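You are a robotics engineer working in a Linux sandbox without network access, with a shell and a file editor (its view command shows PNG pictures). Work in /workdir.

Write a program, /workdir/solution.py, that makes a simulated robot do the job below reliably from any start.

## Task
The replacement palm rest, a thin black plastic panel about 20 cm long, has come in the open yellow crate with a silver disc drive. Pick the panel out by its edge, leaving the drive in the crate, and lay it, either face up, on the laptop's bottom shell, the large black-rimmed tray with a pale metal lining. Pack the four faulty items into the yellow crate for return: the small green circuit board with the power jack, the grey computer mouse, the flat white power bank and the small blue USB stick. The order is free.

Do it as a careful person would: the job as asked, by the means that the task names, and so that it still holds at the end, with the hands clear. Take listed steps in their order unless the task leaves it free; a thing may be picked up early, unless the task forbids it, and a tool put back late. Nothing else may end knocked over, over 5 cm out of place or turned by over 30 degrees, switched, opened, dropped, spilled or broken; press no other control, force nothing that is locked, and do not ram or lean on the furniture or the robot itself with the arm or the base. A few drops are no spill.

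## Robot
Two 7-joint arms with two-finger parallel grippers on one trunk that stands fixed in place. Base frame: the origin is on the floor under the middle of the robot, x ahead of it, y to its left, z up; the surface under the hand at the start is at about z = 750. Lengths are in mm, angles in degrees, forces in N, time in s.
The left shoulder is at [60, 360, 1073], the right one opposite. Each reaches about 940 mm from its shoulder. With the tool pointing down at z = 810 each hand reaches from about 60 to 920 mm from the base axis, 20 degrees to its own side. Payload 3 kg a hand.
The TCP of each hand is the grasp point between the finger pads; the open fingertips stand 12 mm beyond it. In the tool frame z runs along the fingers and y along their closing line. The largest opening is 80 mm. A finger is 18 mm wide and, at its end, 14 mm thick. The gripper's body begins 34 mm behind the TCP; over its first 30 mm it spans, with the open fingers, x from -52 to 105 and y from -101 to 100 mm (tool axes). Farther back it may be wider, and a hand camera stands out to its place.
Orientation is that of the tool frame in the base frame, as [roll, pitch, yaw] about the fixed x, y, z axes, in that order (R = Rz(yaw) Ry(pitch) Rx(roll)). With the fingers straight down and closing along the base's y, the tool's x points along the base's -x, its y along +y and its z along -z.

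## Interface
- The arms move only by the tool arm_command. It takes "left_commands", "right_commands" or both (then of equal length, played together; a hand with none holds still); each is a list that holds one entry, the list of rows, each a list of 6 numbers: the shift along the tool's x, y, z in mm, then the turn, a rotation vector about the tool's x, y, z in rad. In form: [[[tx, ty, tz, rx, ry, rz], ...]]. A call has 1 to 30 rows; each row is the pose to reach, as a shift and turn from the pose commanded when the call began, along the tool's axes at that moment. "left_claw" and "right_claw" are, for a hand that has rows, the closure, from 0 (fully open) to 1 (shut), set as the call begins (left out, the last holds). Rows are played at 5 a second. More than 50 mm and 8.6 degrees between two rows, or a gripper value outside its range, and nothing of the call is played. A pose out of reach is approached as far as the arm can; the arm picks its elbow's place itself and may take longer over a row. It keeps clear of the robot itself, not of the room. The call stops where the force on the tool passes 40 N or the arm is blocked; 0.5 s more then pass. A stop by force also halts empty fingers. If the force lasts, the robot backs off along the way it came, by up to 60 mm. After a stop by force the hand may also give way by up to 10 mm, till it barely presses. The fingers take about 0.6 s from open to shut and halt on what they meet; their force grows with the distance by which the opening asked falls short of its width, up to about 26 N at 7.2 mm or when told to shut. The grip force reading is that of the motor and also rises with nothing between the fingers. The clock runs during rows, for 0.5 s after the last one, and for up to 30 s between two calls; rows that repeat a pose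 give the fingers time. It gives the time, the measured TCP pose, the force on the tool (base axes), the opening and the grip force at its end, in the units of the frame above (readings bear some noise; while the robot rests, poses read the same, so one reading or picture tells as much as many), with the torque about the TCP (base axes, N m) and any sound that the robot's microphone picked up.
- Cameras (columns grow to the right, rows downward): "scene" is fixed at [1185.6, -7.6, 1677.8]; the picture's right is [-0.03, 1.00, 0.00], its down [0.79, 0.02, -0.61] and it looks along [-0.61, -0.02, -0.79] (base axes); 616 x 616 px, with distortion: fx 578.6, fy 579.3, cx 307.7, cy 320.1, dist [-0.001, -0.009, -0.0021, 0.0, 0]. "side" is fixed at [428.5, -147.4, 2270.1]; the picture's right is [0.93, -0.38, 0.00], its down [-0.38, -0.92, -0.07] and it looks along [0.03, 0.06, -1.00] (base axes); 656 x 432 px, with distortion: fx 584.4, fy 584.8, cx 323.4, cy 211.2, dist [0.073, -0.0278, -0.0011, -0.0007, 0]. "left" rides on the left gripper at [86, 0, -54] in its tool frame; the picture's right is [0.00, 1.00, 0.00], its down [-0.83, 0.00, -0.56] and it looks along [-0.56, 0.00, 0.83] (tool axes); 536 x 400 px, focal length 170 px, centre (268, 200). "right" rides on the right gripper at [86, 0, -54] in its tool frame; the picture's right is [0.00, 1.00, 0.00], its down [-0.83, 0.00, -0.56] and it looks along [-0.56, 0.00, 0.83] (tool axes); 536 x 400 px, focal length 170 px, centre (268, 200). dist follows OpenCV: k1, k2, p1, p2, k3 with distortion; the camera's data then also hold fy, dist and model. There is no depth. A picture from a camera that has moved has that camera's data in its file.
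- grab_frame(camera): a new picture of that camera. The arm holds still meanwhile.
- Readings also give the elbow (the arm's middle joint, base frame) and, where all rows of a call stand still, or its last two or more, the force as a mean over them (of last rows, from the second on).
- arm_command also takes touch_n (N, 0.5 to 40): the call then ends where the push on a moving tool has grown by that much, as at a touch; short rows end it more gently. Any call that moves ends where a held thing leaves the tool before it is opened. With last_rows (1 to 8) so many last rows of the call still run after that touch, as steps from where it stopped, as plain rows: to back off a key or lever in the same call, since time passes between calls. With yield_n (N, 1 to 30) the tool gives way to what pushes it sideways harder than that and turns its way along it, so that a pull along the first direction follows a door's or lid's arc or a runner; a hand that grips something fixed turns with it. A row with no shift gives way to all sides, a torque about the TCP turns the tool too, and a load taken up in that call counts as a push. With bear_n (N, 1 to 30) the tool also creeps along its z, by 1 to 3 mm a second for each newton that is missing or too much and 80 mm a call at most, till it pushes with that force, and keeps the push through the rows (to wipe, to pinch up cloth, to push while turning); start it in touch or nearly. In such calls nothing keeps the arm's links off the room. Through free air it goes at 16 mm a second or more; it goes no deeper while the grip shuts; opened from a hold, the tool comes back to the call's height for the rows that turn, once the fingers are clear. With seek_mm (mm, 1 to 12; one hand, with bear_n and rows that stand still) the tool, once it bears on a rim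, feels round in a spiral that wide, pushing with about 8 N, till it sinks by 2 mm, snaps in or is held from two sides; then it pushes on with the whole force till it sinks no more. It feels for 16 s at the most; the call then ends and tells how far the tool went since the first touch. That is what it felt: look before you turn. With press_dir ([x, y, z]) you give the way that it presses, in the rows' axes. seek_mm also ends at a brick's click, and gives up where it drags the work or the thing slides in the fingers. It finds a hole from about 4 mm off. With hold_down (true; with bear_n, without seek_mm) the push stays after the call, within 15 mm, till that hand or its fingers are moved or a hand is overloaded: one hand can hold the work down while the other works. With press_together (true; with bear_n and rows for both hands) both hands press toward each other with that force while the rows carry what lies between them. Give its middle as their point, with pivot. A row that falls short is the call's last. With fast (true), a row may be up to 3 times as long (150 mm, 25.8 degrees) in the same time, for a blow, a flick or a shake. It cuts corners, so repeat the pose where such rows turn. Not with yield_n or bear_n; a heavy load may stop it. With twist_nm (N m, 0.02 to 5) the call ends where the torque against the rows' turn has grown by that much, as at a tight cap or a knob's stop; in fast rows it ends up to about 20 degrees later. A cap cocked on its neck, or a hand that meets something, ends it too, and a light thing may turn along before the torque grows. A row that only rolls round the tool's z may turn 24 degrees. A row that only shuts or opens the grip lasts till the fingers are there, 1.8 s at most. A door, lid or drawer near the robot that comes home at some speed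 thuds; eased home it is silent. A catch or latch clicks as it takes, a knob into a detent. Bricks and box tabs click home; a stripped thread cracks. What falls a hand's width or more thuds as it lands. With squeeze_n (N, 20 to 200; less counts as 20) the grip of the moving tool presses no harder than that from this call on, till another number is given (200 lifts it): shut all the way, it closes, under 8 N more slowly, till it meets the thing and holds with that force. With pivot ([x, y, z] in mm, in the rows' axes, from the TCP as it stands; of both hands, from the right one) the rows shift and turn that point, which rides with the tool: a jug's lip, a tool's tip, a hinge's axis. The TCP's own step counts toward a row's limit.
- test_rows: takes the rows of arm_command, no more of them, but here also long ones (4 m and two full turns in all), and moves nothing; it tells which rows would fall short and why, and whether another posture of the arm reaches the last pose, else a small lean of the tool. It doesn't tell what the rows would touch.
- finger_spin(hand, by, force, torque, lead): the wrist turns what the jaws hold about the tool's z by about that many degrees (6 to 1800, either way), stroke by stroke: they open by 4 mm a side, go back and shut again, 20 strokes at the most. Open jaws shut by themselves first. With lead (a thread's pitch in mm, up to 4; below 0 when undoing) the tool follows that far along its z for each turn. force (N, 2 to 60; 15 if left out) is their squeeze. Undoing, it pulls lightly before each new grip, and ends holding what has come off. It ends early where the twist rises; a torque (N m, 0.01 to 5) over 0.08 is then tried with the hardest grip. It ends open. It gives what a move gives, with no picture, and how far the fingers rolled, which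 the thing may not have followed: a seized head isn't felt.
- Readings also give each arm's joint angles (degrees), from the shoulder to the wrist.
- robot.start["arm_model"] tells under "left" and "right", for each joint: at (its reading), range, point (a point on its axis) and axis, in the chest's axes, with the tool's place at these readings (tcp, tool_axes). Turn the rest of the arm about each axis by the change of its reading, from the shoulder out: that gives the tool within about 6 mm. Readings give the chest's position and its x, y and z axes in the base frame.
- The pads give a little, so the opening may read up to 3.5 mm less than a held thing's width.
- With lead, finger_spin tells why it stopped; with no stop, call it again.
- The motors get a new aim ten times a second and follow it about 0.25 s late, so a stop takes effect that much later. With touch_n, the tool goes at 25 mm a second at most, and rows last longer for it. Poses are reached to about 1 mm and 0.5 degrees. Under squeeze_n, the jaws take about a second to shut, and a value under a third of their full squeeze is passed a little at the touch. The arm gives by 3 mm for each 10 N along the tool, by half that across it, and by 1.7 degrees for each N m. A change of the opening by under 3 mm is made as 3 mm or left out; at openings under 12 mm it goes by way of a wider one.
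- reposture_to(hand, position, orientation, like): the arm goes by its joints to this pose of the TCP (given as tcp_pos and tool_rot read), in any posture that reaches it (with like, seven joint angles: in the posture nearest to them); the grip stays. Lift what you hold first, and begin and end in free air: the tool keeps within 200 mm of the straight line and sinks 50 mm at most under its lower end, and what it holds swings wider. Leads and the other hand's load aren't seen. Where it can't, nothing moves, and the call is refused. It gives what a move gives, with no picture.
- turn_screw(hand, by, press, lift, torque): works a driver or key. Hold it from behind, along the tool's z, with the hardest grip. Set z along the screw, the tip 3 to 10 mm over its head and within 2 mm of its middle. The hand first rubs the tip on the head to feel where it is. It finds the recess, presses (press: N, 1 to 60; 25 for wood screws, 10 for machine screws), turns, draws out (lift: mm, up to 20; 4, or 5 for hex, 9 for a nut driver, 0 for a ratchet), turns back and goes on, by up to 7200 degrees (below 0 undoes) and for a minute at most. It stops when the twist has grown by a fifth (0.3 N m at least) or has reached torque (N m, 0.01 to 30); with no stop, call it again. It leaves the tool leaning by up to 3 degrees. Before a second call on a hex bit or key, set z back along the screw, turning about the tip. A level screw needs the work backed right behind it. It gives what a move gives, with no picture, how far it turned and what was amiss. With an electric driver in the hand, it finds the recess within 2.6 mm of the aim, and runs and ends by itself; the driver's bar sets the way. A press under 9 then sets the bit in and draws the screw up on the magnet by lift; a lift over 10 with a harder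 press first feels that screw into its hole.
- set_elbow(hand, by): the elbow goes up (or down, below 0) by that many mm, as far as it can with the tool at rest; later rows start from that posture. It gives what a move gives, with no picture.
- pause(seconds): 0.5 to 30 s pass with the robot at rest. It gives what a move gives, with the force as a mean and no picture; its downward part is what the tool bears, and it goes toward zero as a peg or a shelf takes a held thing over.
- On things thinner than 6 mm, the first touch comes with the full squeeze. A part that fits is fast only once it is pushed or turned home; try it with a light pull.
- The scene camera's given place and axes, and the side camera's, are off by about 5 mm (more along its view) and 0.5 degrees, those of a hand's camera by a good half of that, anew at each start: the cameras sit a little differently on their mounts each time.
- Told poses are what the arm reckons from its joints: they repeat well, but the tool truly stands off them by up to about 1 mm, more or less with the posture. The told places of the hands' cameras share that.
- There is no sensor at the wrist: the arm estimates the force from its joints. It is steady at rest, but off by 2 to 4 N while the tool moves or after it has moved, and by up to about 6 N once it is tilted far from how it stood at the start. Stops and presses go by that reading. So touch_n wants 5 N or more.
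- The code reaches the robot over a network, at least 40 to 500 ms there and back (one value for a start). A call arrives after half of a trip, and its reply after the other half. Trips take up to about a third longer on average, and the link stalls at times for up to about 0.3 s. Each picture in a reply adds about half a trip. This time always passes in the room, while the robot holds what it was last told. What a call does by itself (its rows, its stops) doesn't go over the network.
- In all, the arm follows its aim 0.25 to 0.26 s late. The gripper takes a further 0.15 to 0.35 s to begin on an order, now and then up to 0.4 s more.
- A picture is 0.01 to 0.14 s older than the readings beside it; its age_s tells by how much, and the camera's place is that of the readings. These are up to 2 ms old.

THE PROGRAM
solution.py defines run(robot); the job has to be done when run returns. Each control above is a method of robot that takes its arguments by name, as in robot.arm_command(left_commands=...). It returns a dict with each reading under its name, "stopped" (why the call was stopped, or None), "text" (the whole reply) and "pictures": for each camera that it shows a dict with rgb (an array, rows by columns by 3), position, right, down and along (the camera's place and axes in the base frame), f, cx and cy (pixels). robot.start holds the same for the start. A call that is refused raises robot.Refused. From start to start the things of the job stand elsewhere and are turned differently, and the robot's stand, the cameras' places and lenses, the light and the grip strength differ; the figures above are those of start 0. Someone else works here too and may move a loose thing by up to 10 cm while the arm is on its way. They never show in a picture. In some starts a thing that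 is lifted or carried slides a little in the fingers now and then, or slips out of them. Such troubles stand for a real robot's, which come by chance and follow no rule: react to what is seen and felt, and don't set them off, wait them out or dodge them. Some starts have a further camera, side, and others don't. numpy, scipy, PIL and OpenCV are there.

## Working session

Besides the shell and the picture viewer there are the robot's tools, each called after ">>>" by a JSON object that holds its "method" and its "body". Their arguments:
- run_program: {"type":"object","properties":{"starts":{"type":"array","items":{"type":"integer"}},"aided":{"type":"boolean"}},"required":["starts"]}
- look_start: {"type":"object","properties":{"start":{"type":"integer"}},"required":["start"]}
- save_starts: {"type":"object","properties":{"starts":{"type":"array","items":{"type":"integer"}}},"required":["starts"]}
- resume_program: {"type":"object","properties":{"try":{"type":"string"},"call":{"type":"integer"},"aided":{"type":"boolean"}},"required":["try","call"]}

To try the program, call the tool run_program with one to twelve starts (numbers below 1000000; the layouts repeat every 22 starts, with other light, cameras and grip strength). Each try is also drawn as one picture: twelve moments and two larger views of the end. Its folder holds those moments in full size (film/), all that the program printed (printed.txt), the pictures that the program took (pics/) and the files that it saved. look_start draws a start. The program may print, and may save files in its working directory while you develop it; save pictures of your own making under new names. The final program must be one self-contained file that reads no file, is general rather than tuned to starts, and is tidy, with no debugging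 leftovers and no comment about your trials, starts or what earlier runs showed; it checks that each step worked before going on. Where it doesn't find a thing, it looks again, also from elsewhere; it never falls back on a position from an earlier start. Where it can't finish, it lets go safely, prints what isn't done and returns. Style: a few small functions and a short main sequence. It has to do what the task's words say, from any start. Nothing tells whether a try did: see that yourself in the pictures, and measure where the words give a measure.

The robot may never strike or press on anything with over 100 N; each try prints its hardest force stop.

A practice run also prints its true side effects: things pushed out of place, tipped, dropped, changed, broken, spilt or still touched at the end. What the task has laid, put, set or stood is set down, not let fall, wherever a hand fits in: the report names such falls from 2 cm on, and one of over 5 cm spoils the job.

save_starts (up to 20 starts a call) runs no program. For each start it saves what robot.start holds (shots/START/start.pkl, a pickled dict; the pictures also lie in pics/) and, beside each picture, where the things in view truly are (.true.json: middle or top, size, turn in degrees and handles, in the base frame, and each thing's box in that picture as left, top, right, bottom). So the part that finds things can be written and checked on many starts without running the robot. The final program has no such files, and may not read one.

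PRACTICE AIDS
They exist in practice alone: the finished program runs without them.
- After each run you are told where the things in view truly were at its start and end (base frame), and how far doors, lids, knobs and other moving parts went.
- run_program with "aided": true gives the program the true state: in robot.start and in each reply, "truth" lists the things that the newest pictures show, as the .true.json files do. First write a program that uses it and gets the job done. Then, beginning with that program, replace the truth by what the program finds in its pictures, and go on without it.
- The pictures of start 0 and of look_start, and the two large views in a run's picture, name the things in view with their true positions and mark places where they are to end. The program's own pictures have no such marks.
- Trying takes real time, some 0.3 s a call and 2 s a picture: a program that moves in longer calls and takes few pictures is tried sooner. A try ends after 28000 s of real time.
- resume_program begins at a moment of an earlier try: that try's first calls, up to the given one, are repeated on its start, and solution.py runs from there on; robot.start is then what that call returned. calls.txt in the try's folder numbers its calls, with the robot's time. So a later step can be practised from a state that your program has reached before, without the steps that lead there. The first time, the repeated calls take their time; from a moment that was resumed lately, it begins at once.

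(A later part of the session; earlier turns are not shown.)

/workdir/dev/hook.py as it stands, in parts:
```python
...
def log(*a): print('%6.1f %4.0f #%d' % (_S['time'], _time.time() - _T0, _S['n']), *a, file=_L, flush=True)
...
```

```bash
cd /workdir; sed 's/stopped in row/row/; s/: the force on the tool changed.*/ TOUCH/' runs/017_start2/log.txt | cut -c1-210 | head -130
```

```text
   0.0    0 #0 best_ways (15, 15, (np.float64(0.1), 0.0, 'left', False))
   1.1    2 #1       arm r 2 [ 543.  -152.6 1150.2] [ 180.    0. -180.] w 79.9 F [1.4, 0.7, -2.4] q [ 18  -6   5 114   1  72  23]  
   4.7    7 #2       arm r 14 [ 329.4 -559.4 1150. ] [ 180.    0. -180.] w 79.9 F [-0.4, 0.2, -2.1] q [ -3 -46 -26 144 -18  80 -18]  
   6.4    9 #3       arm l 4 [ 453.2  329.6 1111.3] [ 180.  -28. -180.] w 79.9 F [-0.2, -0.8, 0.3] q [  4 -10   0 122   2  96   3]  
   6.4   10 #4       grab_frame {'camera': 'left'}
   6.4   10 #4 best_ways (15, 15, (np.float64(0.2), 0.0, 'left', False))
  10.0   13 #5       arm l 8 [ 615.5  148.9 1039.2] [-180.   -7.  165.] w 79.9 F [-1.7, -0.4, -0.8] q [ 13  13   8 105  -1  69   6]  
  10.0   13 #6       grab_frame {'camera': 'left'}
  10.0   13 #6 best_ways (15, 15, (np.float64(0.1), 0.0, 'left', False))
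  12.4   15 #7       arm l 2 [ 614.9  147.7 1077.3] [-180.   -6.  165.] w 79.9 F [0.1, 0.8, -0.6] q [ 13  12   8 102  -1  73   7]  
  14.6   16 #8       arm l 7 [ 416.6   59.7 1078. ] [180. -20. 150.] w 79.9 F [-0.2, -0.6, -0.5] q [ 21  -2  17 118   4  84   8]  
  14.6   17 #9       grab_frame {'camera': 'left'}
  14.6   17 #9 camera_mount [ 1.8  3.3 -1.4  0.   0.   0.1]
  14.6   17 #9 best_ways (15, 15, (np.float64(0.2), 0.0, 'right', False))
  16.6   19 #10       arm l 3 [ 416.5   60.4 1150.3] [-180.  -20.  150.] w 79.9 F [-0.1, 0.5, -0.7] q [ 21  -4  17 109   4  95   8]  
  21.2   23 #11       arm l 15 [ 331.2  559.6 1150.7] [-180.    0.  180.] w 79.9 F [-0.2, 0.2, 0.2] q [ -6 -45 -24 143 -17  80 -20]  
  24.4   27 #12       arm r 8 [ 453.1 -331.8 1109.5] [-180.  -28.  180.] w 79.9 F [0.1, 0.0, -3.6] q [ 11 -10  -7 122   1  96   4]  
  24.4   27 #13       grab_frame {'camera': 'right'}
  24.4   27 #13 best_ways (15, 15, (np.float64(0.2), 0.0, 'right', False))
  27.4   30 #14       arm r 8 [ 615.8 -147.5 1040.4] [ 180.   -6. -165.] w 79.9 F [0.9, -0.5, -1.5] q [ 19  13   2 105   0  68   5]  
  27.4   31 #15       grab_frame {'camera': 'right'}
  27.4   31 #15 best_ways (15, 15, (np.float64(0.1), 0.0, 'right', False))
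  29.9   34 #16       arm r 2 [ 615.8 -146.3 1077.3] [ 180.   -6. -165.] w 79.9 F [0.0, -1.2, -2.3] q [ 19  12   2 101   0  73   6]  
  32.2   38 #17       arm r 7 [ 415.7  -59.6 1077.2] [-180.  -20. -150.] w 79.9 F [-0.7, -0.4, 0.7] q [ 27  -2  11 118   3  84   8]  
  32.2   39 #18       grab_frame {'camera': 'right'}
  32.2   39 #18 camera_mount [ 0.5 -1.9 -1.   0.   0.   0. ]
  32.2   40 #18 find_crate (array([ 393.8, -112.6,  750. ,    0. ,    0. ,  117.6]), np.float64(18.5), ([394.0, -112.0, 812.0], 118.0, 0))
  32.2   41 #18 find_shape ('shell', array([733., -15.,  90.]), 0.71, ([731.0, -17.0, 775.0], 90.0, 0))
  32.2   42 #18 find_shape ('power bank', array([434.8, 475. ,   9. ]), 0.99, ([434.0, 476.0, 757.0], 99.0, 0))
  32.2   43 #18 find_shape ('USB stick', array([520.8, 118.6,  32. ]), 0.7, ([514.0, 115.0, 754.0], -148.0, 0))
  32.2   45 #18 find_shape ('circuit board', array([327.3, 147.3, 136. ]), 0.71, ([326.0, 148.0, 757.0], -44.0, 0))
  32.2   46 #18 find_shape ('mouse', array([ 465., -321.,   35.]), 0.55, ([465.0, -319.0, 769.0], 131.0, 0))
  32.2   46 #18 best_ways (15, 15, (np.float64(0.2), 0.0, 'right', False))
  40.9   52 #19       arm r 6 [ 339.9 -103.  1074.1] [-180.  -10.  170.] w 79.9 F [2.4, 0.1, -1.6] q [ 28 -26  11 143  12  70  42]  
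  40.9   53 #20       grab_frame {'camera': 'right'}
  40.9   53 #20 best_ways (15, 15, (np.float64(0.3), 0.0, 'right', False))
  42.4   54 #21       arm r 1 [ 340.  -103.  1081.4] [-180.  -10.  170.] w 79.9 F [0.4, 0.6, -2.8] q [ 28 -26  10 142  12  71  42]  
  45.1   56 #22       arm r 9 [ 394.6 -111.7 1081.6] [-180.  -24. -130.] w 79.9 F [1.1, 2.2, -0.7] q [ 32  -8   7 124  -4  88 -11]  
  45.1   57 #23       grab_frame {'camera': 'right'}
  45.1   57 #23 best_ways (15, 14, (np.float64(2.0), 0.0, 'right', False))
  48.2   62 #24       arm r 8 [ 402.  -216.4 1077.6] [-180.    0.  -85.] w 79.9 F [0.5, 0.6, -1.8] q [ 33 -32  -9 149  -6  63 -68]  
  48.2   63 #25       grab_frame {'camera': 'right'}
  48.2   63 #25 best_ways (15, 15, (np.float64(1.6), 0.0, 'left', False))
  50.1   64 #26       arm r 3 [ 402.8 -216.7 1150.4] [180.   0. -85.] w 79.9 F [-0.3, 0.6, -2.6] q [ 33 -34  -8 140  -5  75 -68]  
  53.7   67 #27       arm r 14 [ 329.8 -560.5 1150.3] [180.   0. 180.] w 79.9 F [0.1, 1.3, -3.1] q [ -9 -44 -22 144 -15  79 -22]  
  59.3   75 #28       arm l 20 [ 339.4 -121.6 1073.3] [ 180.  -10. -170.] w 79.9 F [-0.4, 0.4, -0.7] q [ 16   5  42 113   6  67  65]  
  59.3   76 #29       grab_frame {'camera': 'left'}
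  59.3   77 #29 best_ways (15, 15, (np.float64(0.3), 0.0, 'left', False))
  61.0   78 #30       arm l 1 [ 339.4 -121.4 1081.3] [-180.  -10. -170.] w 79.9 F [-0.1, 1.0, -0.4] q [ 16   4  42 112   7  68  65]  
  63.6   81 #31       arm l 9 [ 394.2 -112.7 1081.1] [-180.  -24.  130.] w 79.9 F [-1.4, -0.9, 0.1] q [ 20  27  43  85 -12  99  15]  
  63.6   82 #32       grab_frame {'camera': 'left'}
  63.6   82 #32 best_ways (15, 15, (np.float64(0.4), 0.0, 'left', False))
  66.5   84 #33       arm l 8 [ 403.4   -8.1 1078.5] [180.  -0.  85.] w 79.9 F [0.5, 0.3, -0.6] q [  3 -11  42 126   8  62 -54]  
  66.5   85 #34       grab_frame {'camera': 'left'}
  66.5   86 #34 find_crate (array([ 393.8, -111.6,  750. ,    0. ,    0. ,  118.1]), np.float64(26.1), ([394.0, -112.0, 812.0], 118.0, 0))
  66.5   88 #34 find_panel (array([360. , -49.6, 881.5,   0. ,   0. ,  -0.1]), np.float64(58.5), ([360.0, -50.0, 881.0], -180.0, 0))
  66.5   89 #34 find_shape ('drive', array([356.8, -57.6,   6.9]), 0.95, ([356.0, -58.0, 890.0], -173.0, 0))
  66.5   93 #34 best_ways (1056, 133, (np.float64(18.7), 10.2, 'left', False))
  75.8  101 #35       arm l 2 [ 402.7   -8.5 1120.6] [180.  -0.  85.] w 79.9 F [-0.2, -0.6, -1.0] q [  4 -13  41 122   9  68 -55]  
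  80.6  108 #36       arm l 16 [ 409.7   74.7 1119.3] [-90.   0. 150.] w 79.9 F [-1.1, -1.0, 0.3] q [ -7  -2  18 136  77 104 -46]  
  83.2  111 #37       arm l 6 [ 409.5   73.6 1118.8] [-90.   0. 150.] w 32.3 F [-1.0, -1.4, -0.3] q [ -7  -2  18 136  77 104 -46]  
  85.2  114 #38       arm l 6 [409.9  75.7 909.8] [-90.   0. 150.] w 32.3 F [-1.3, -1.6, -0.6] q [ -7  28  19 132  68  89 -67]  
  88.8  118 #39       arm l 9 [390.4  40.9 879.1] [-90.  -0. 150.] w 32.3 F [-0.7, -0.7, 0.1] q [ -4  33  21 132  71  84 -70]  
  91.2  122 #40       arm l 6 [390.4  41.  879.2] [-90.  -0. 150.] w 8.9 F [-0.7, -0.7, 0.4] q [ -4  33  21 132  71  84 -70]  
  96.4  132 #41       truth moved palm rest [360.0, -50.0, 881.0] -> [375.0, -78.0, 884.0] -152.0 12
  96.4  132 #41       truth moved disc drive [356.0, -58.0, 890.0] -> [375.0, -89.0, 891.0] -145.0 12
  96.4  132 #41       truth moved disc drive tray [352.0, -69.0, 889.0] -> [377.0, -100.0, 888.0] None None
  96.4  132 #41       arm l 22 [359.5  14.9 901.1] [-100.   -6.  178.] w 8.9 F [-0.1, 0.4, -3.6] q [ -2  13  30 153 110  68 -71]  
 101.4  144 #42       truth moved palm rest [375.0, -78.0, 884.0] -> [389.0, -102.0, 849.0] -152.0 58
 101.4  144 #42       truth moved parts bin [394.0, -112.0, 812.0] -> [396.0, -117.0, 812.0] 118.0 0
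 101.4  144 #42       truth moved disc drive [375.0, -89.0, 891.0] -> [408.0, -137.0, 811.0] -152.0 53
 101.4  144 #42       truth moved disc drive tray [377.0, -100.0, 888.0] -> [407.0, -144.0, 802.0] None None
 101.4  144 #42       arm l 21 [392.3 -43.5 924.3] [-144.  -25. -169.] w 8.9 F [-0.4, 1.7, -2.5] q [  9   9  35 138  68  37   5]  
 106.5  155 #43       truth moved palm rest [389.0, -102.0, 849.0] -> [369.0, -68.0, 1001.0] -152.0 81
 106.5  155 #43       truth moved disc drive [408.0, -137.0, 811.0] -> [397.0, -115.0, 760.0] -152.0 0
 106.5  155 #43       truth moved disc drive tray [407.0, -144.0, 802.0] -> [397.0, -126.0, 759.0] None None
 106.5  155 #43       arm l 21 [ 388.1  -38.5 1089.2] [-169.  -30. -157.] w 8.9 F [-1.4, 0.7, -2.4] q [ 10  -5  29 123  36  70  50]  
 106.5  156 #43 best_ways (48, 1, (np.float64(8.4), 5.3, 'left', False))
 108.1  159 #44       truth moved palm rest [369.0, -68.0, 1001.0] -> [369.0, -68.0, 1081.0] -152.0 81
 108.1  159 #44       arm l 3 [ 388.6  -38.6 1169.3] [-169.  -30. -157.] w 8.9 F [0.0, 0.4, -1.3] q [ 10  -8  28 115  36  80  54]  
 112.8  165 #45       truth moved palm rest [369.0, -68.0, 1081.0] -> [748.0, 24.0, 1124.0] 90.0 150
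 112.8  165 #45       arm l 19 [ 670.6   -6.2 1170.3] [117. -15. 116.] w 8.9 F [-1.6, 0.3, -1.6] q [ 24  22  24  91 -76  76   0]  
 115.4  169 #46       truth moved palm rest [748.0, 24.0, 1124.0] -> [750.0, 26.0, 861.0] 90.0 150
 115.4  169 #46       arm l 8 [672.   -4.7 906.7] [116. -15. 117.] w 8.9 F [0.2, 0.1, -2.6] q [ 27  42  19  95 -90  71  24]  
 118.0  173 #47       truth moved palm rest [750.0, 26.0, 861.0] -> [751.0, 25.0, 833.0] 90.0 153
 118.0  173 #47       arm l 6 [670.7  -5.8 874.1] [114. -14. 117.] w 8.9 F [-1.7, 0.2, 0.6] q [ 28  46  19  94 -94  73  29]  row 6 (left hand) TOUCH
 118.0  173 #47 PRINT Setback: the left arm was stopped: row 6 (left hand) TOUCH
 120.6  176 #48       truth moved palm rest [751.0, 25.0, 833.0] -> [744.0, 25.0, 815.0] 89.0 162
 120.6  176 #48       arm l 6 [670.6  -5.4 873. ] [114. -14. 117.] w 79.9 F [-1.2, 0.7, -0.1] q [ 28  46  19  94 -94  72  29]  
 122.5  179 #49       truth moved palm rest [744.0, 25.0, 815.0] -> [736.0, 24.0, 785.0] 85.0 178
 122.5  179 #49       arm l 5 [ 671.4   -5.2 1020.6] [115. -14. 117.] w 79.9 F [-1.6, 0.2, 0.9] q [ 26  31  21  98 -86  73  17]  
 122.5  179 #49 best_ways (15, 15, (np.float64(1.5), 0.0, 'right', False))
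 124.2  180 #50       arm l 4 [ 671.2   -5.5 1149.6] [115. -14. 117.] w 79.9 F [-0.5, -1.1, -0.8] q [ 25  22  23  93 -79  75   4]  
 128.9  183 #51       arm l 19 [ 328.4  558.9 1149.3] [-180.    0. -180.] w 79.9 F [-0.8, 0.3, -0.8] q [ -3 -47 -25 144 -18  80 -18]  
 132.7  186 #52       arm r 14 [ 338.1 -101.4 1072.5] [-180.  -10.  170.] w 79.9 F [-0.8, 0.3, -2.9] q [ 10 -29  27 143  20  72  35]  
 132.7  186 #53       grab_frame {'camera': 'right'}
 132.7  187 #53 best_ways (15, 15, (np.float64(0.3), 0.0, 'right', False))
 134.2  187 #54       arm r 1 [ 338.2 -101.9 1081.7] [-180.  -10.  170.] w 79.9 F [0.4, 0.1, -3.5] q [ 10 -29  26 142  20  74  35]  
 136.8  189 #55       arm r 9 [ 394.6 -111.4 1081.3] [ 180.  -24. -130.] w 79.9 F [1.6, 0.8, -1.7] q [ 14  -9  24 124  -2  88 -13]  
 136.8  190 #56       grab_frame {'camera': 'right'}
 136.8  191 #56 best_ways (15, 14, (np.float64(2.0), 0.0, 'right', False))
 139.8  193 #57       arm r 8 [ 402.2 -215.  1078.7] [180.  -0. -85.] w 79.9 F [2.0, -1.5, -2.8] q [ 18 -32   4 149   2  63 -74]  
 139.8  193 #58       grab_frame {'camera': 'right'}
 139.8  193 #58 best_ways (15, 15, (np.float64(1.6), 0.0, 'left', False))
 141.7  195 #59       arm r 3 [ 402.1 -215.7 1149.4] [180.  -0. -85.] w 79.9 F [2.4, -1.0, -3.3] q [ 18 -34   4 140   2  74 -74]  
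 145.3  197 #60       arm r 14 [ 331.1 -560.3 1150.2] [180.  -0. 180.] w 79.9 F [0.6, 0.9, -1.3] q [-22 -42 -11 144  -8  77 -29]  
 150.9  201 #61       arm l 20 [ 337.  -120.1 1073.5] [-180.  -10. -170.] w 79.9 F [-0.6, 0.7, -0.9] q [ 19   4  39 114   7  67  65]  
 150.9  202 #62       grab_frame {'camera': 'left'}
 150.9  202 #62 best_ways (15, 15, (np.float64(0.3), 0.0, 'left', False))
 153.2  204 #63       arm l 1 [ 336.6 -121.  1081. ] [-180.  -10. -170.] w 79.9 F [-1.4, 0.4, -2.2] q [ 20   4  39 113   8  68  65]  
 155.9  206 #64       arm l 9 [ 394.9 -112.6 1081.5] [180. -24. 130.] w 79.9 F [-0.9, 0.1, -0.4] q [ 22  26  40  85 -11  98  14]  
 155.9  207 #65       grab_frame {'camera': 'left'}
 155.9  207 #65 best_ways (15, 15, (np.float64(0.4), 0.0, 'left', False))
 158.9  209 #66       arm l 8 [ 402.    -6.6 1078.2] [180.   0.  85.] w 79.9 F [-0.3, 0.4, 0.2] q [  7 -11  38 127   8  61 -54]  
 158.9  210 #67       grab_frame {'camera': 'left'}
 158.9  211 #67 find_crate (array([ 396. , -116.8,  750. ,    0. ,    0. ,  117.8]), np.float64(37.3), ([396.0, -117.0, 812.0], 118.0, 0))
 158.9  213 #67 find_panel (array([180.4, -55.2, 858.9,  70.9,  -8.3, 157.5]), np.float64(5.6), ([736.0, 24.0, 785.0], 85.0, 178))
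 158.9  213 #67 best_ways (15, 15, (np.float64(1.4), 0.0, 'right', False))
 163.8  216 #68       arm l 3 [ 401.9   -6.9 1149.6] [180.   0.  85.] w 79.9 F [-0.6, 0.0, -0.6] q [  8 -14  36 119   8  72 -54]  
 168.1  220 #69       arm l 17 [ 330.7  559.6 1151.8] [180.  -0. 180.] w 79.9 F [-0.6, -0.2, -0.7] q [-33 -41  -3 144  -2  77 -34]  
 171.7  222 #70       arm r 13 [ 342.4 -130.3 1072.9] [-180.  -10. -165.] w 79.9 F [-2.2, -0.4, -0.7] q [  1 -32  32 143  19  76   7]  
 171.7  223 #71       grab_frame {'camera': 'right'}
 171.7  223 #71 best_ways (15, 15, (np.float64(0.3), 0.0, 'right', False))
 173.2  224 #72       arm r 1 [ 342.5 -130.8 1081.9] [-180.  -10. -165.] w 79.9 F [-1.3, -0.4, -2.8] q [  1 -32  32 142  19  77   7]  
 175.8  227 #73       arm r 9 [ 396.1 -115.1 1081.1] [ 180.  -24. -104.] w 79.9 F [1.4, 2.8, -1.2] q [  6 -13  34 128  -7  83 -35]  
 175.8  227 #74       grab_frame {'camera': 'right'}
 175.8  227 #74 best_ways (15, 15, (np.float64(0.4), 0.0, 'right', False))
 178.8  230 #75       arm r 8 [ 447.4 -207.2 1077.8] [180.   0. -60.] w 79.9 F [0.0, 0.9, -2.0] q [  10  -24   11  142    5   62 -102]  
 178.8  230 #76       grab_frame {'camera': 'right'}
 178.8  230 #76 best_ways (15, 15, (np.float64(1.6), 0.0, 'left', False))
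```

View /workdir/runs/017_start2/film.png

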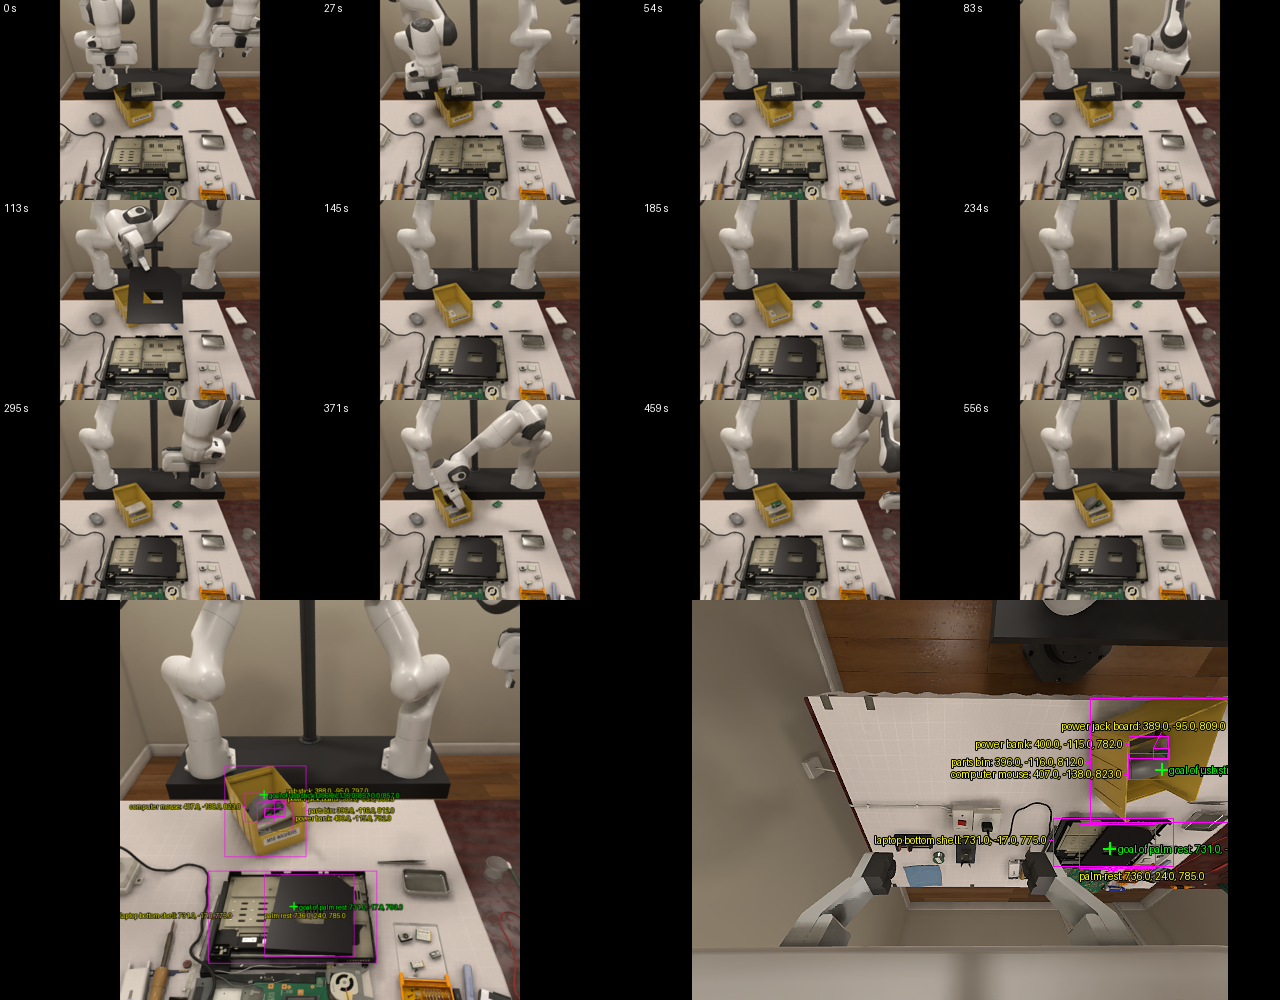

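```bash
cd /workdir && cat > dev/lg <<'E'
#!/bin/bash
# lg RUN [grep -v pattern]
sed 's/stopped in row/row/; s/: the force on the tool changed.*/ TOUCH/; s/np.float64//g; s/array//g; s/\.0\([],]\)/\1/g; s/  */ /g' /workdir/runs/$1*/log.txt | grep -v -e 'best_ways (15' -e 'best_ways (1,' -e grab_frame -e 'drive tray' | cut -c1-190
E
chmod +x dev/lg; dev/lg 017 | awk '$1>255' | grep -v -e "w 79.9" -e "not to be" | grep -v "find_shape.*, 0\.[0-2]" | head -90
```

```text
 257.2 311 #107 truth moved power bank [434, 476, 757] -> [435, 477, 1011] 99.0 1
 257.2 311 #107 arm l 11 [ 458.2 480.2 1019.8] [180. 12. 9.] w 67.7 F [-0.5, -0.1, -4.2] q [ -22 -12 5 138 0 66 -188] 
 257.2 312 #107 best_ways (20, 10, ((18.0), 15, 'left', False))
 262.1 318 #108 truth moved power bank [435, 477, 1011] -> [401, -115, 997] -152.0 34
 262.1 318 #108 arm l 17 [ 393.5 -102.2 1017.2] [-180. -22. 118.] w 67.7 F [0.2, 0.5, -3.1] q [ 12 30 53 96 -22 89 8] 
 262.1 319 #109 fit_crate [ 3.5 -0.8 0. 0. 0. -0.6] 19.1 [ 396.1 -113.3 117.1] ([396, -117, 812], 118, 0)
 264.1 321 #110 truth moved power bank [401, -116, 997] -> [399, -116, 930] -152.0 33
 264.1 321 #110 arm l 3 [ 391.5 -102.4 950.4] [180. -22. 117.] w 67.7 F [0.5, -0.3, -2.2] q [ 12 35 51 100 -26 82 10] 
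 270.5 328 #111 truth moved power bank [399, -116, 930] -> [400, -117, 806] -152.0 24
 270.5 328 #111 arm l 21 [ 391.5 -101.4 823.4] [180. -17. 118.] w 67.7 F [0.7, -0.6, -2.3] q [ 14 44 45 106 -36 64 15] row 19 (left hand) TOUCH
 270.5 328 #111 PRINT Setback: the left arm was stopped: row 19 (left hand) TOUCH
 272.7 330 #112 truth moved power bank [400, -117, 806] -> [400, -115, 782] -152.0 6
 279.0 336 #115 find_shape ('power bank', ([342.8, 376. , 0. ]), 0.52, ([400, -115, 782], -152, 6))
 280.7 338 #117 find_shape ('power bank', ([307., 338., 91.]), 0.51, ([400, -115, 782], -152, 6))
 284.6 343 #119 find_shape ('power bank', ([716.1, 265. , 90. ]), 0.42, ([400, -115, 782], -152, 6))
 288.6 346 #121 find_shape ('power bank', ([306., 323., 90.]), 0.5, ([400, -115, 782], -152, 6))
 292.0 350 #123 find_shape ('power bank', ([561.1, -33.9, 95. ]), 0.51, ([400, -115, 782], -152, 6))
 303.0 362 #127 find_shape ('power bank', ([ 531.5, -216.9, 27. ]), 0.43, ([400, -115, 782], -152, 6))
 306.2 365 #129 find_shape ('power bank', ([568.1, -33.5, 110. ]), 0.5, ([400, -115, 782], -152, 6))
 310.3 368 #131 find_shape ('power bank', ([ 342.8, -281.1, 176. ]), 0.57, ([400, -115, 782], -152, 6))
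 313.5 372 #133 find_shape ('power bank', ([ 598., -517., 95.]), 0.5, ([400, -115, 782], -152, 6))
 324.6 381 #138 find_shape ('USB stick', ([520.2, 119.4, 31. ]), 0.81, ([514, 115, 754], -148, 0))
 324.6 381 #138 best_ways (260, 48, ((8.9), 8, 'left', False))
 331.5 387 #142 find_shape ('USB stick', ([519.9, 118. , 33. ]), 0.8, ([514, 115, 754], -148, 0))
 333.7 389 #143 truth moved usb stick [514, 115, 754] -> [458, 143, 754] -168.0 0
 333.7 389 #143 arm l 2 [511.2 112.3 789.9] [-180. -15. -147.] w 47.9 F [-0.6, 0.8, -0.5] q [-13 34 37 127 -14 34 65] 
 335.7 390 #144 arm l 3 [511.7 112.3 769.7] [ 180. -15. -147.] w 47.5 F [-0.5, 1.8, -0.9] q [-11 37 34 126 -15 32 66] row 3 (left hand) TOUCH
 335.7 390 #144 PRINT Setback: the left arm was stopped: row 3 (left hand) TOUCH
 338.1 393 #145 truth moved usb stick [457, 143, 754] -> [454, 147, 754] -169.0 0
 338.1 393 #145 arm l 6 [510.9 112. 770.5] [ 180. -15. -147.] w 79.5 F [0.5, 0.7, 1.4] q [-11 37 34 127 -15 33 66] 
 340.5 395 #146 arm l 8 [ 510.2 114.3 1018.5] [ 180. -15. -147.] w 79.5 F [-0.1, 0.2, -0.9] q [-27 3 53 124 12 63 52] 
 342.3 396 #147 arm l 5 [509.8 118.1 990.9] [-180. -20. 180.] w 79.5 F [0, 0.4, -1] q [-26 15 55 117 -3 72 30] 
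 342.3 397 #148 find_shape ('USB stick', ([462. , 148.4, 13. ]), 0.81, ([454, 147, 754], -168, 0))
 342.3 398 #148 best_ways (260, 47, ((9.1), 8, 'left', False))
 345.0 399 #149 arm l 1 [ 510. 119.3 1019.3] [-180. -20. 180.] w 79.5 F [-0.3, -0.6, 0.5] q [-27 12 55 115 0 76 29] 
 346.4 401 #150 arm l 3 [ 452.4 146.1 1019.8] [-180. -15. -167.] w 79.5 F [1, 0.2, -0.1] q [-30 -12 53 133 20 68 25] 
 348.2 402 #151 arm l 5 [450.5 145.5 847.9] [ 180. -15. -167.] w 79.5 F [-0.3, 0, -0.3] q [-26 19 50 139 -8 41 44] 
 348.2 403 #152 find_shape ('USB stick', ([460.8, 149.1, 12. ]), 0.82, ([454, 147, 754], -168, 0))
 350.4 404 #153 arm l 2 [449.6 147.1 789.5] [ 180. -15. -168.] w 47.5 F [-0.7, 0.1, 0.2] q [-18 28 40 139 -18 34 49] 
 352.2 406 #154 arm l 3 [450.3 147. 766.7] [ 180. -15. -168.] w 47.5 F [-1, 0.4, -0.3] q [-15 31 37 137 -21 32 50] 
 354.8 408 #155 arm l 6 [450.6 146.8 766.6] [-180. -15. -168.] w 17.2 F [-0.2, 1.1, -0.7] q [-16 32 37 137 -20 32 50] 
 357.8 412 #156 truth moved usb stick [454, 147, 755] -> [453, 148, 1009] -168.0 0
 357.8 412 #156 arm l 11 [ 449.4 147.2 1020. ] [-180. -15. -168.] w 17.2 F [1, -0.7, -1] q [-34 -14 57 133 21 70 23] 
 357.8 413 #156 best_ways (20, 16, ((5.9), 4.8, 'left', False))
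 361.9 417 #157 truth moved usb stick [453, 148, 1009] -> [388, -94, 1009] 118.0 1
 361.9 417 #157 arm l 11 [ 386.5 -91.1 1019.9] [180. -16. 118.] w 17.2 F [0, -0.1, -1.2] q [ -2 28 65 105 -25 81 10] 
 361.9 418 #158 fit_crate [ 1.3 2.2 0. 0. 0. -1. ] 31.6 [ 394.4 -116.6 116.6] ([396, -116, 812], 118, 0)
 364.0 420 #159 truth moved usb stick [388, -94, 1009] -> [388, -94, 939] 118.0 1
 364.0 420 #159 arm l 3 [385.8 -91.6 949.9] [180. -16. 118.] w 17.2 F [0.1, 0.4, -0.4] q [ 1 33 61 109 -30 74 13] 
 370.7 434 #160 truth moved usb stick [388, -94, 939] -> [387, -94, 798] 118.0 2
 370.7 434 #160 arm l 21 [385.1 -91. 809.5] [180. -16. 118.] w 17.2 F [-0.3, 0.3, 0.3] q [ 10 46 49 110 -41 62 19] row 19 (left hand) TOUCH
 370.7 434 #160 PRINT Setback: the left arm was stopped: row 19 (left hand) TOUCH
 378.6 442 #164 find_shape ('circuit board', ([327.3, 147.9, 136. ]), 0.91, ([326, 148, 757], -44, 0))
 378.6 443 #164 best_ways (380, 29, ((12.0), 10.1, 'left', False))
 385.3 449 #168 find_shape ('circuit board', ([326.6, 148.6, 136. ]), 0.95, ([326, 148, 757], -44, 0))
 387.6 451 #169 arm l 2 [325.7 149.4 796.5] [-180. -30. 136.] w 70.0 F [-0.2, -0.6, 0.2] q [-16 25 50 145 -28 54 17] 
 389.5 452 #170 arm l 4 [325.7 149.2 767.7] [-180. -30. 136.] w 70.0 F [-1, -1.4, 0.7] q [-12 30 45 143 -33 52 20] 
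 391.9 455 #171 arm l 6 [325.7 149.3 767.9] [-180. -30. 136.] w 38.9 F [-1, -1.4, 0.7] q [-12 30 45 143 -33 52 20] 
 395.6 460 #172 truth moved power jack board [327, 149, 758] -> [328, 148, 1009] -44.0 1
 395.6 460 #172 arm l 11 [ 328. 148.2 1019.5] [-180. -30. 136.] w 38.9 F [0.1, -1, -1.1] q [-20 -24 56 138 12 86 -19] 
 395.6 460 #172 best_ways (20, 18, ((6.9), 5.8, 'left', False))
 399.2 464 #173 truth moved power jack board [328, 148, 1009] -> [386, -94, 1010] -63.0 14
 399.2 464 #173 arm l 8 [ 384.1 -91.7 1019.4] [180. -16. 117.] w 38.9 F [-0.8, 0, 0.6] q [ -1 27 65 105 -24 81 10] 
 399.2 465 #174 fit_crate [-2. 2.3 0. 0. 0. 0.3] 30.5 [ 395.9 -119.6 118. ] ([396, -116, 812], 118, 0)
 401.3 468 #175 truth moved power jack board [386, -94, 1010] -> [387, -93, 940] -62.0 13
 401.3 468 #175 arm l 3 [385.3 -90.6 949.7] [-180. -16. 118.] w 38.9 F [0, -0.4, 0.3] q [ 2 33 60 109 -30 74 13] 
 407.5 474 #176 truth moved power jack board [387, -93, 940] -> [388, -93, 814] -62.0 14
 407.5 474 #176 arm l 21 [385.9 -90.5 824.1] [180. -16. 118.] w 38.9 F [0.2, 0, 0.9] q [ 9 44 50 110 -40 62 18] row 18 (left hand) TOUCH
 407.5 474 #176 PRINT Setback: the left arm was stopped: row 18 (left hand) TOUCH
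 410.6 477 #177 truth moved power jack board [388, -93, 814] -> [389, -95, 809] -63.0 6
 410.6 477 #177 arm l 6 [386. -91.6 823. ] [-180. -16. 118.] w 79.5 F [0.5, 0.7, 1] q [ 9 44 50 110 -40 63 18] 
 412.6 479 #178 arm l 6 [ 386.2 -91.7 1019.6] [-180. -16. 118.] w 79.5 F [0.3, -0.6, -0.5] q [ -1 26 64 105 -23 80 9] 
 415.3 481 #179 arm l 9 [317.7 147.7 991.9] [-180. -20. 180.] w 79.5 F [-0.5, 0, -0.2] q [-19 -34 51 150 34 77 7] 
 415.3 482 #180 find_shape ('circuit board', ([119.3, -60.1, -5. ]), 0, ([389, -95, 809], -63, 6))
 417.6 485 #181 arm l 3 [410.5 150.4 989.4] [180. -20. 180.] w 79.5 F [-0.2, 0.4, -1.5] q [-34 -14 60 137 21 71 12] 
 417.6 485 #182 find_shape ('circuit board', ([212., -58., -5.]), 0, ([389, -95, 809], -63, 6))
 420.1 487 #183 arm l 5 [ 408.8 149.6 1149.6] [180. -20. 180.] w 79.5 F [-0.4, -0.4, -1.8] q [-30 -25 48 121 22 97 10] 
 423.3 490 #184 arm l 12 [ 327.3 559.3 1152.9] [ 180. -0. -180.] w 79.5 F [-0.2, 0.7, -0.3] q [-41 -41 4 144 2 77 -39] 
 434.9 502 #189 arm l 7 [411.1 450.5 989.6] [-180. -20. -180.] w 79.5 F [-0.2, 0.3, -0.7] q [-35 -16 22 145 1 69 -15] 
 438.9 506 #191 arm l 12 [669. 150.6 988.8] [ 180. -20. -180.] w 79.5 F [-0.4, 1.3, 0.2] q [ -8 38 34 80 -13 87 27] 
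 441.4 509 #193 arm l 5 [ 669.6 150.8 1149.5] [ 180. -20. -180.] w 79.5 F [1.2, -0.4, -0.8] q [ -2 38 34 56 -11 110 26] 
 445.4 513 #194 arm l 16 [ 330.3 560.3 1151. ] [-180. 0. 180.] w 79.5 F [0.5, -0.3, -0.2] q [-38 -41 1 144 1 77 -37] 
 459.4 525 #199 arm l 12 [668.8 450. 987.9] [ 180. -20. -180.] w 79.5 F [-0.2, 1, 0.7] q [-22 30 19 88 -11 84 -1] 
 461.9 529 #201 arm l 5 [ 668.8 451.7 1150. ] [180. -20. 180.] w 79.5 F [0.7, -0.3, -0.3] q [-22 28 20 68 -11 106 -3] 
 465.7 533 #202 arm l 11 [ 330.8 558.1 1151. ] [-180. -0. -180.] w 79.5 F [-0.6, 0.2, 0] q [-38 -41 1 144 1 77 -37] 
 468.7 537 #204 find_shape ('circuit board', ([ 212., -658., -5.]), 0, ([389, -95, 809], -63, 6))
 472.0 540 #206 find_shape ('circuit board', ([ 472., -658., -5.]), 0, ([389, -95, 809], -63, 6))
 477.0 544 #209 find_shape ('mouse', ([ 463.6, -317.8, 36. ]), 0.71, ([465, -319, 769], 131, 0))
 477.0 545 #209 best_ways (90, 25, ((12.9), 9.6, 'right', False))
 483.3 550 #213 find_shape ('mouse', ([ 469.3, -313.6, 38. ]), 0.62, ([465, -319, 769], 131, 0))
```

```bash
cd /workdir && ls runs/017_start2/pics | grep png | tr '\n' ' '; grep -n grab_frame runs/017_start2/log.txt | awk '{print $4}' | tr '\n' ' '; cat dev/mont.py; head -c 600 runs/017_start2/calls.txt
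```

```text
000_left.png 000_right.png 000_scene.png 000_side.png 005_left.png 007_left.png 011_left.png 016_right.png 019_right.png 022_right.png 026_right.png 029_right.png 032_right.png 038_left.png 041_left.png 044_left.png 071_right.png 075_right.png 077_right.png 082_left.png 086_left.png 088_left.png 093_right.png 097_right.png 099_right.png 104_left.png 108_left.png 110_left.png 126_left.png 132_left.png 139_left.png 146_left.png 148_left.png 150_left.png 152_left.png 154_left.png 159_right.png 161_right.png 163_right.png 166_right.png 171_left.png 176_left.png 182_left.png 186_left.png 193_left.png 200_left.png 204_left.png 211_left.png 218_left.png 220_left.png 224_right.png 229_left.png 231_left.png 235_right.png 240_left.png 244_right.png 246_right.png 249_right.png 253_right.png 260_right.png 267_right.png 269_right.png 271_right.png 273_right.png 275_right.png 280_left.png 282_left.png 284_left.png 286_left.png #4 #6 #9 #13 #15 #18 #20 #23 #25 #29 #32 #34 #53 #56 #58 #62 #65 #67 #71 #74 #76 #80 #83 #85 #98 #103 #109 #115 #117 #119 #121 #123 #127 #129 #131 #133 #138 #142 #148 #152 #158 #164 #168 #174 #180 #182 #186 #190 #192 #196 #200 #204 #206 #209 #213 #219 #225 #227 #229 #231 #233 #237 #239 #241 #243 import sys,cv2,numpy as np,glob
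# usage: mont.py out cols scale files...
out,cols,sc=sys.argv[1],int(sys.argv[2]),float(sys.argv[3])
ims=[]
for f in sys.argv[4:]:
    im=cv2.imread(f); im=cv2.resize(im,None,fx=sc,fy=sc,interpolation=cv2.INTER_CUBIC if sc>1 else cv2.INTER_AREA)
    cv2.putText(im,f.split('/')[-1][:-4],(4,14),0,0.5,(0,0,255),1); ims.append(im)
H=max(i.shape[0] for i in ims);W=max(i.shape[1] for i in ims)
ims=[cv2.copyMakeBorder(i,0,H-i.shape[0],0,W-i.shape[1],0) for i in ims]
while len(ims)%cols: ims.append(ims[0]*0)
cv2.imwrite('/workdir/v/'+out+'.png',np.vstack([np.hstack(ims[i:i+cols]) for i in range(0,len(ims),cols)]))
1 1.1 s arm_command
2 4.7 s arm_command
3 6.4 s arm_command
4 6.7 s grab_frame
5 10.0 s arm_command
6 10.3 s grab_frame
7 12.4 s arm_command
8 14.6 s arm_command
9 14.9 s grab_frame
10 16.6 s arm_command
11 21.2 s arm_command
12 24.4 s arm_command
13 24.7 s grab_frame
14 27.4 s arm_command
15 27.7 s grab_frame
16 29.9 s arm_command
17 32.2 s arm_command
18 32.5 s grab_frame
19 40.9 s arm_command
20 41.2 s grab_frame
21 42.4 s arm_command
22 45.1 s arm_command
23 45.4 s grab_frame
24 48.2 s arm_command
25 48.5 s grab_frame
26 50.1 s arm_command
27 53.7 s arm_command
28 59.3 s arm_command
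29 59.
```

```bash
cd /workdir/runs/017_start2/pics && python ../../../dev/mont.py o 3 1 132_left.png 139_left.png 176_left.png 193_left.png 211_left.png 253_right.png 260_right.png 204_left.png 044_left.png
```

```text
(no output)
```

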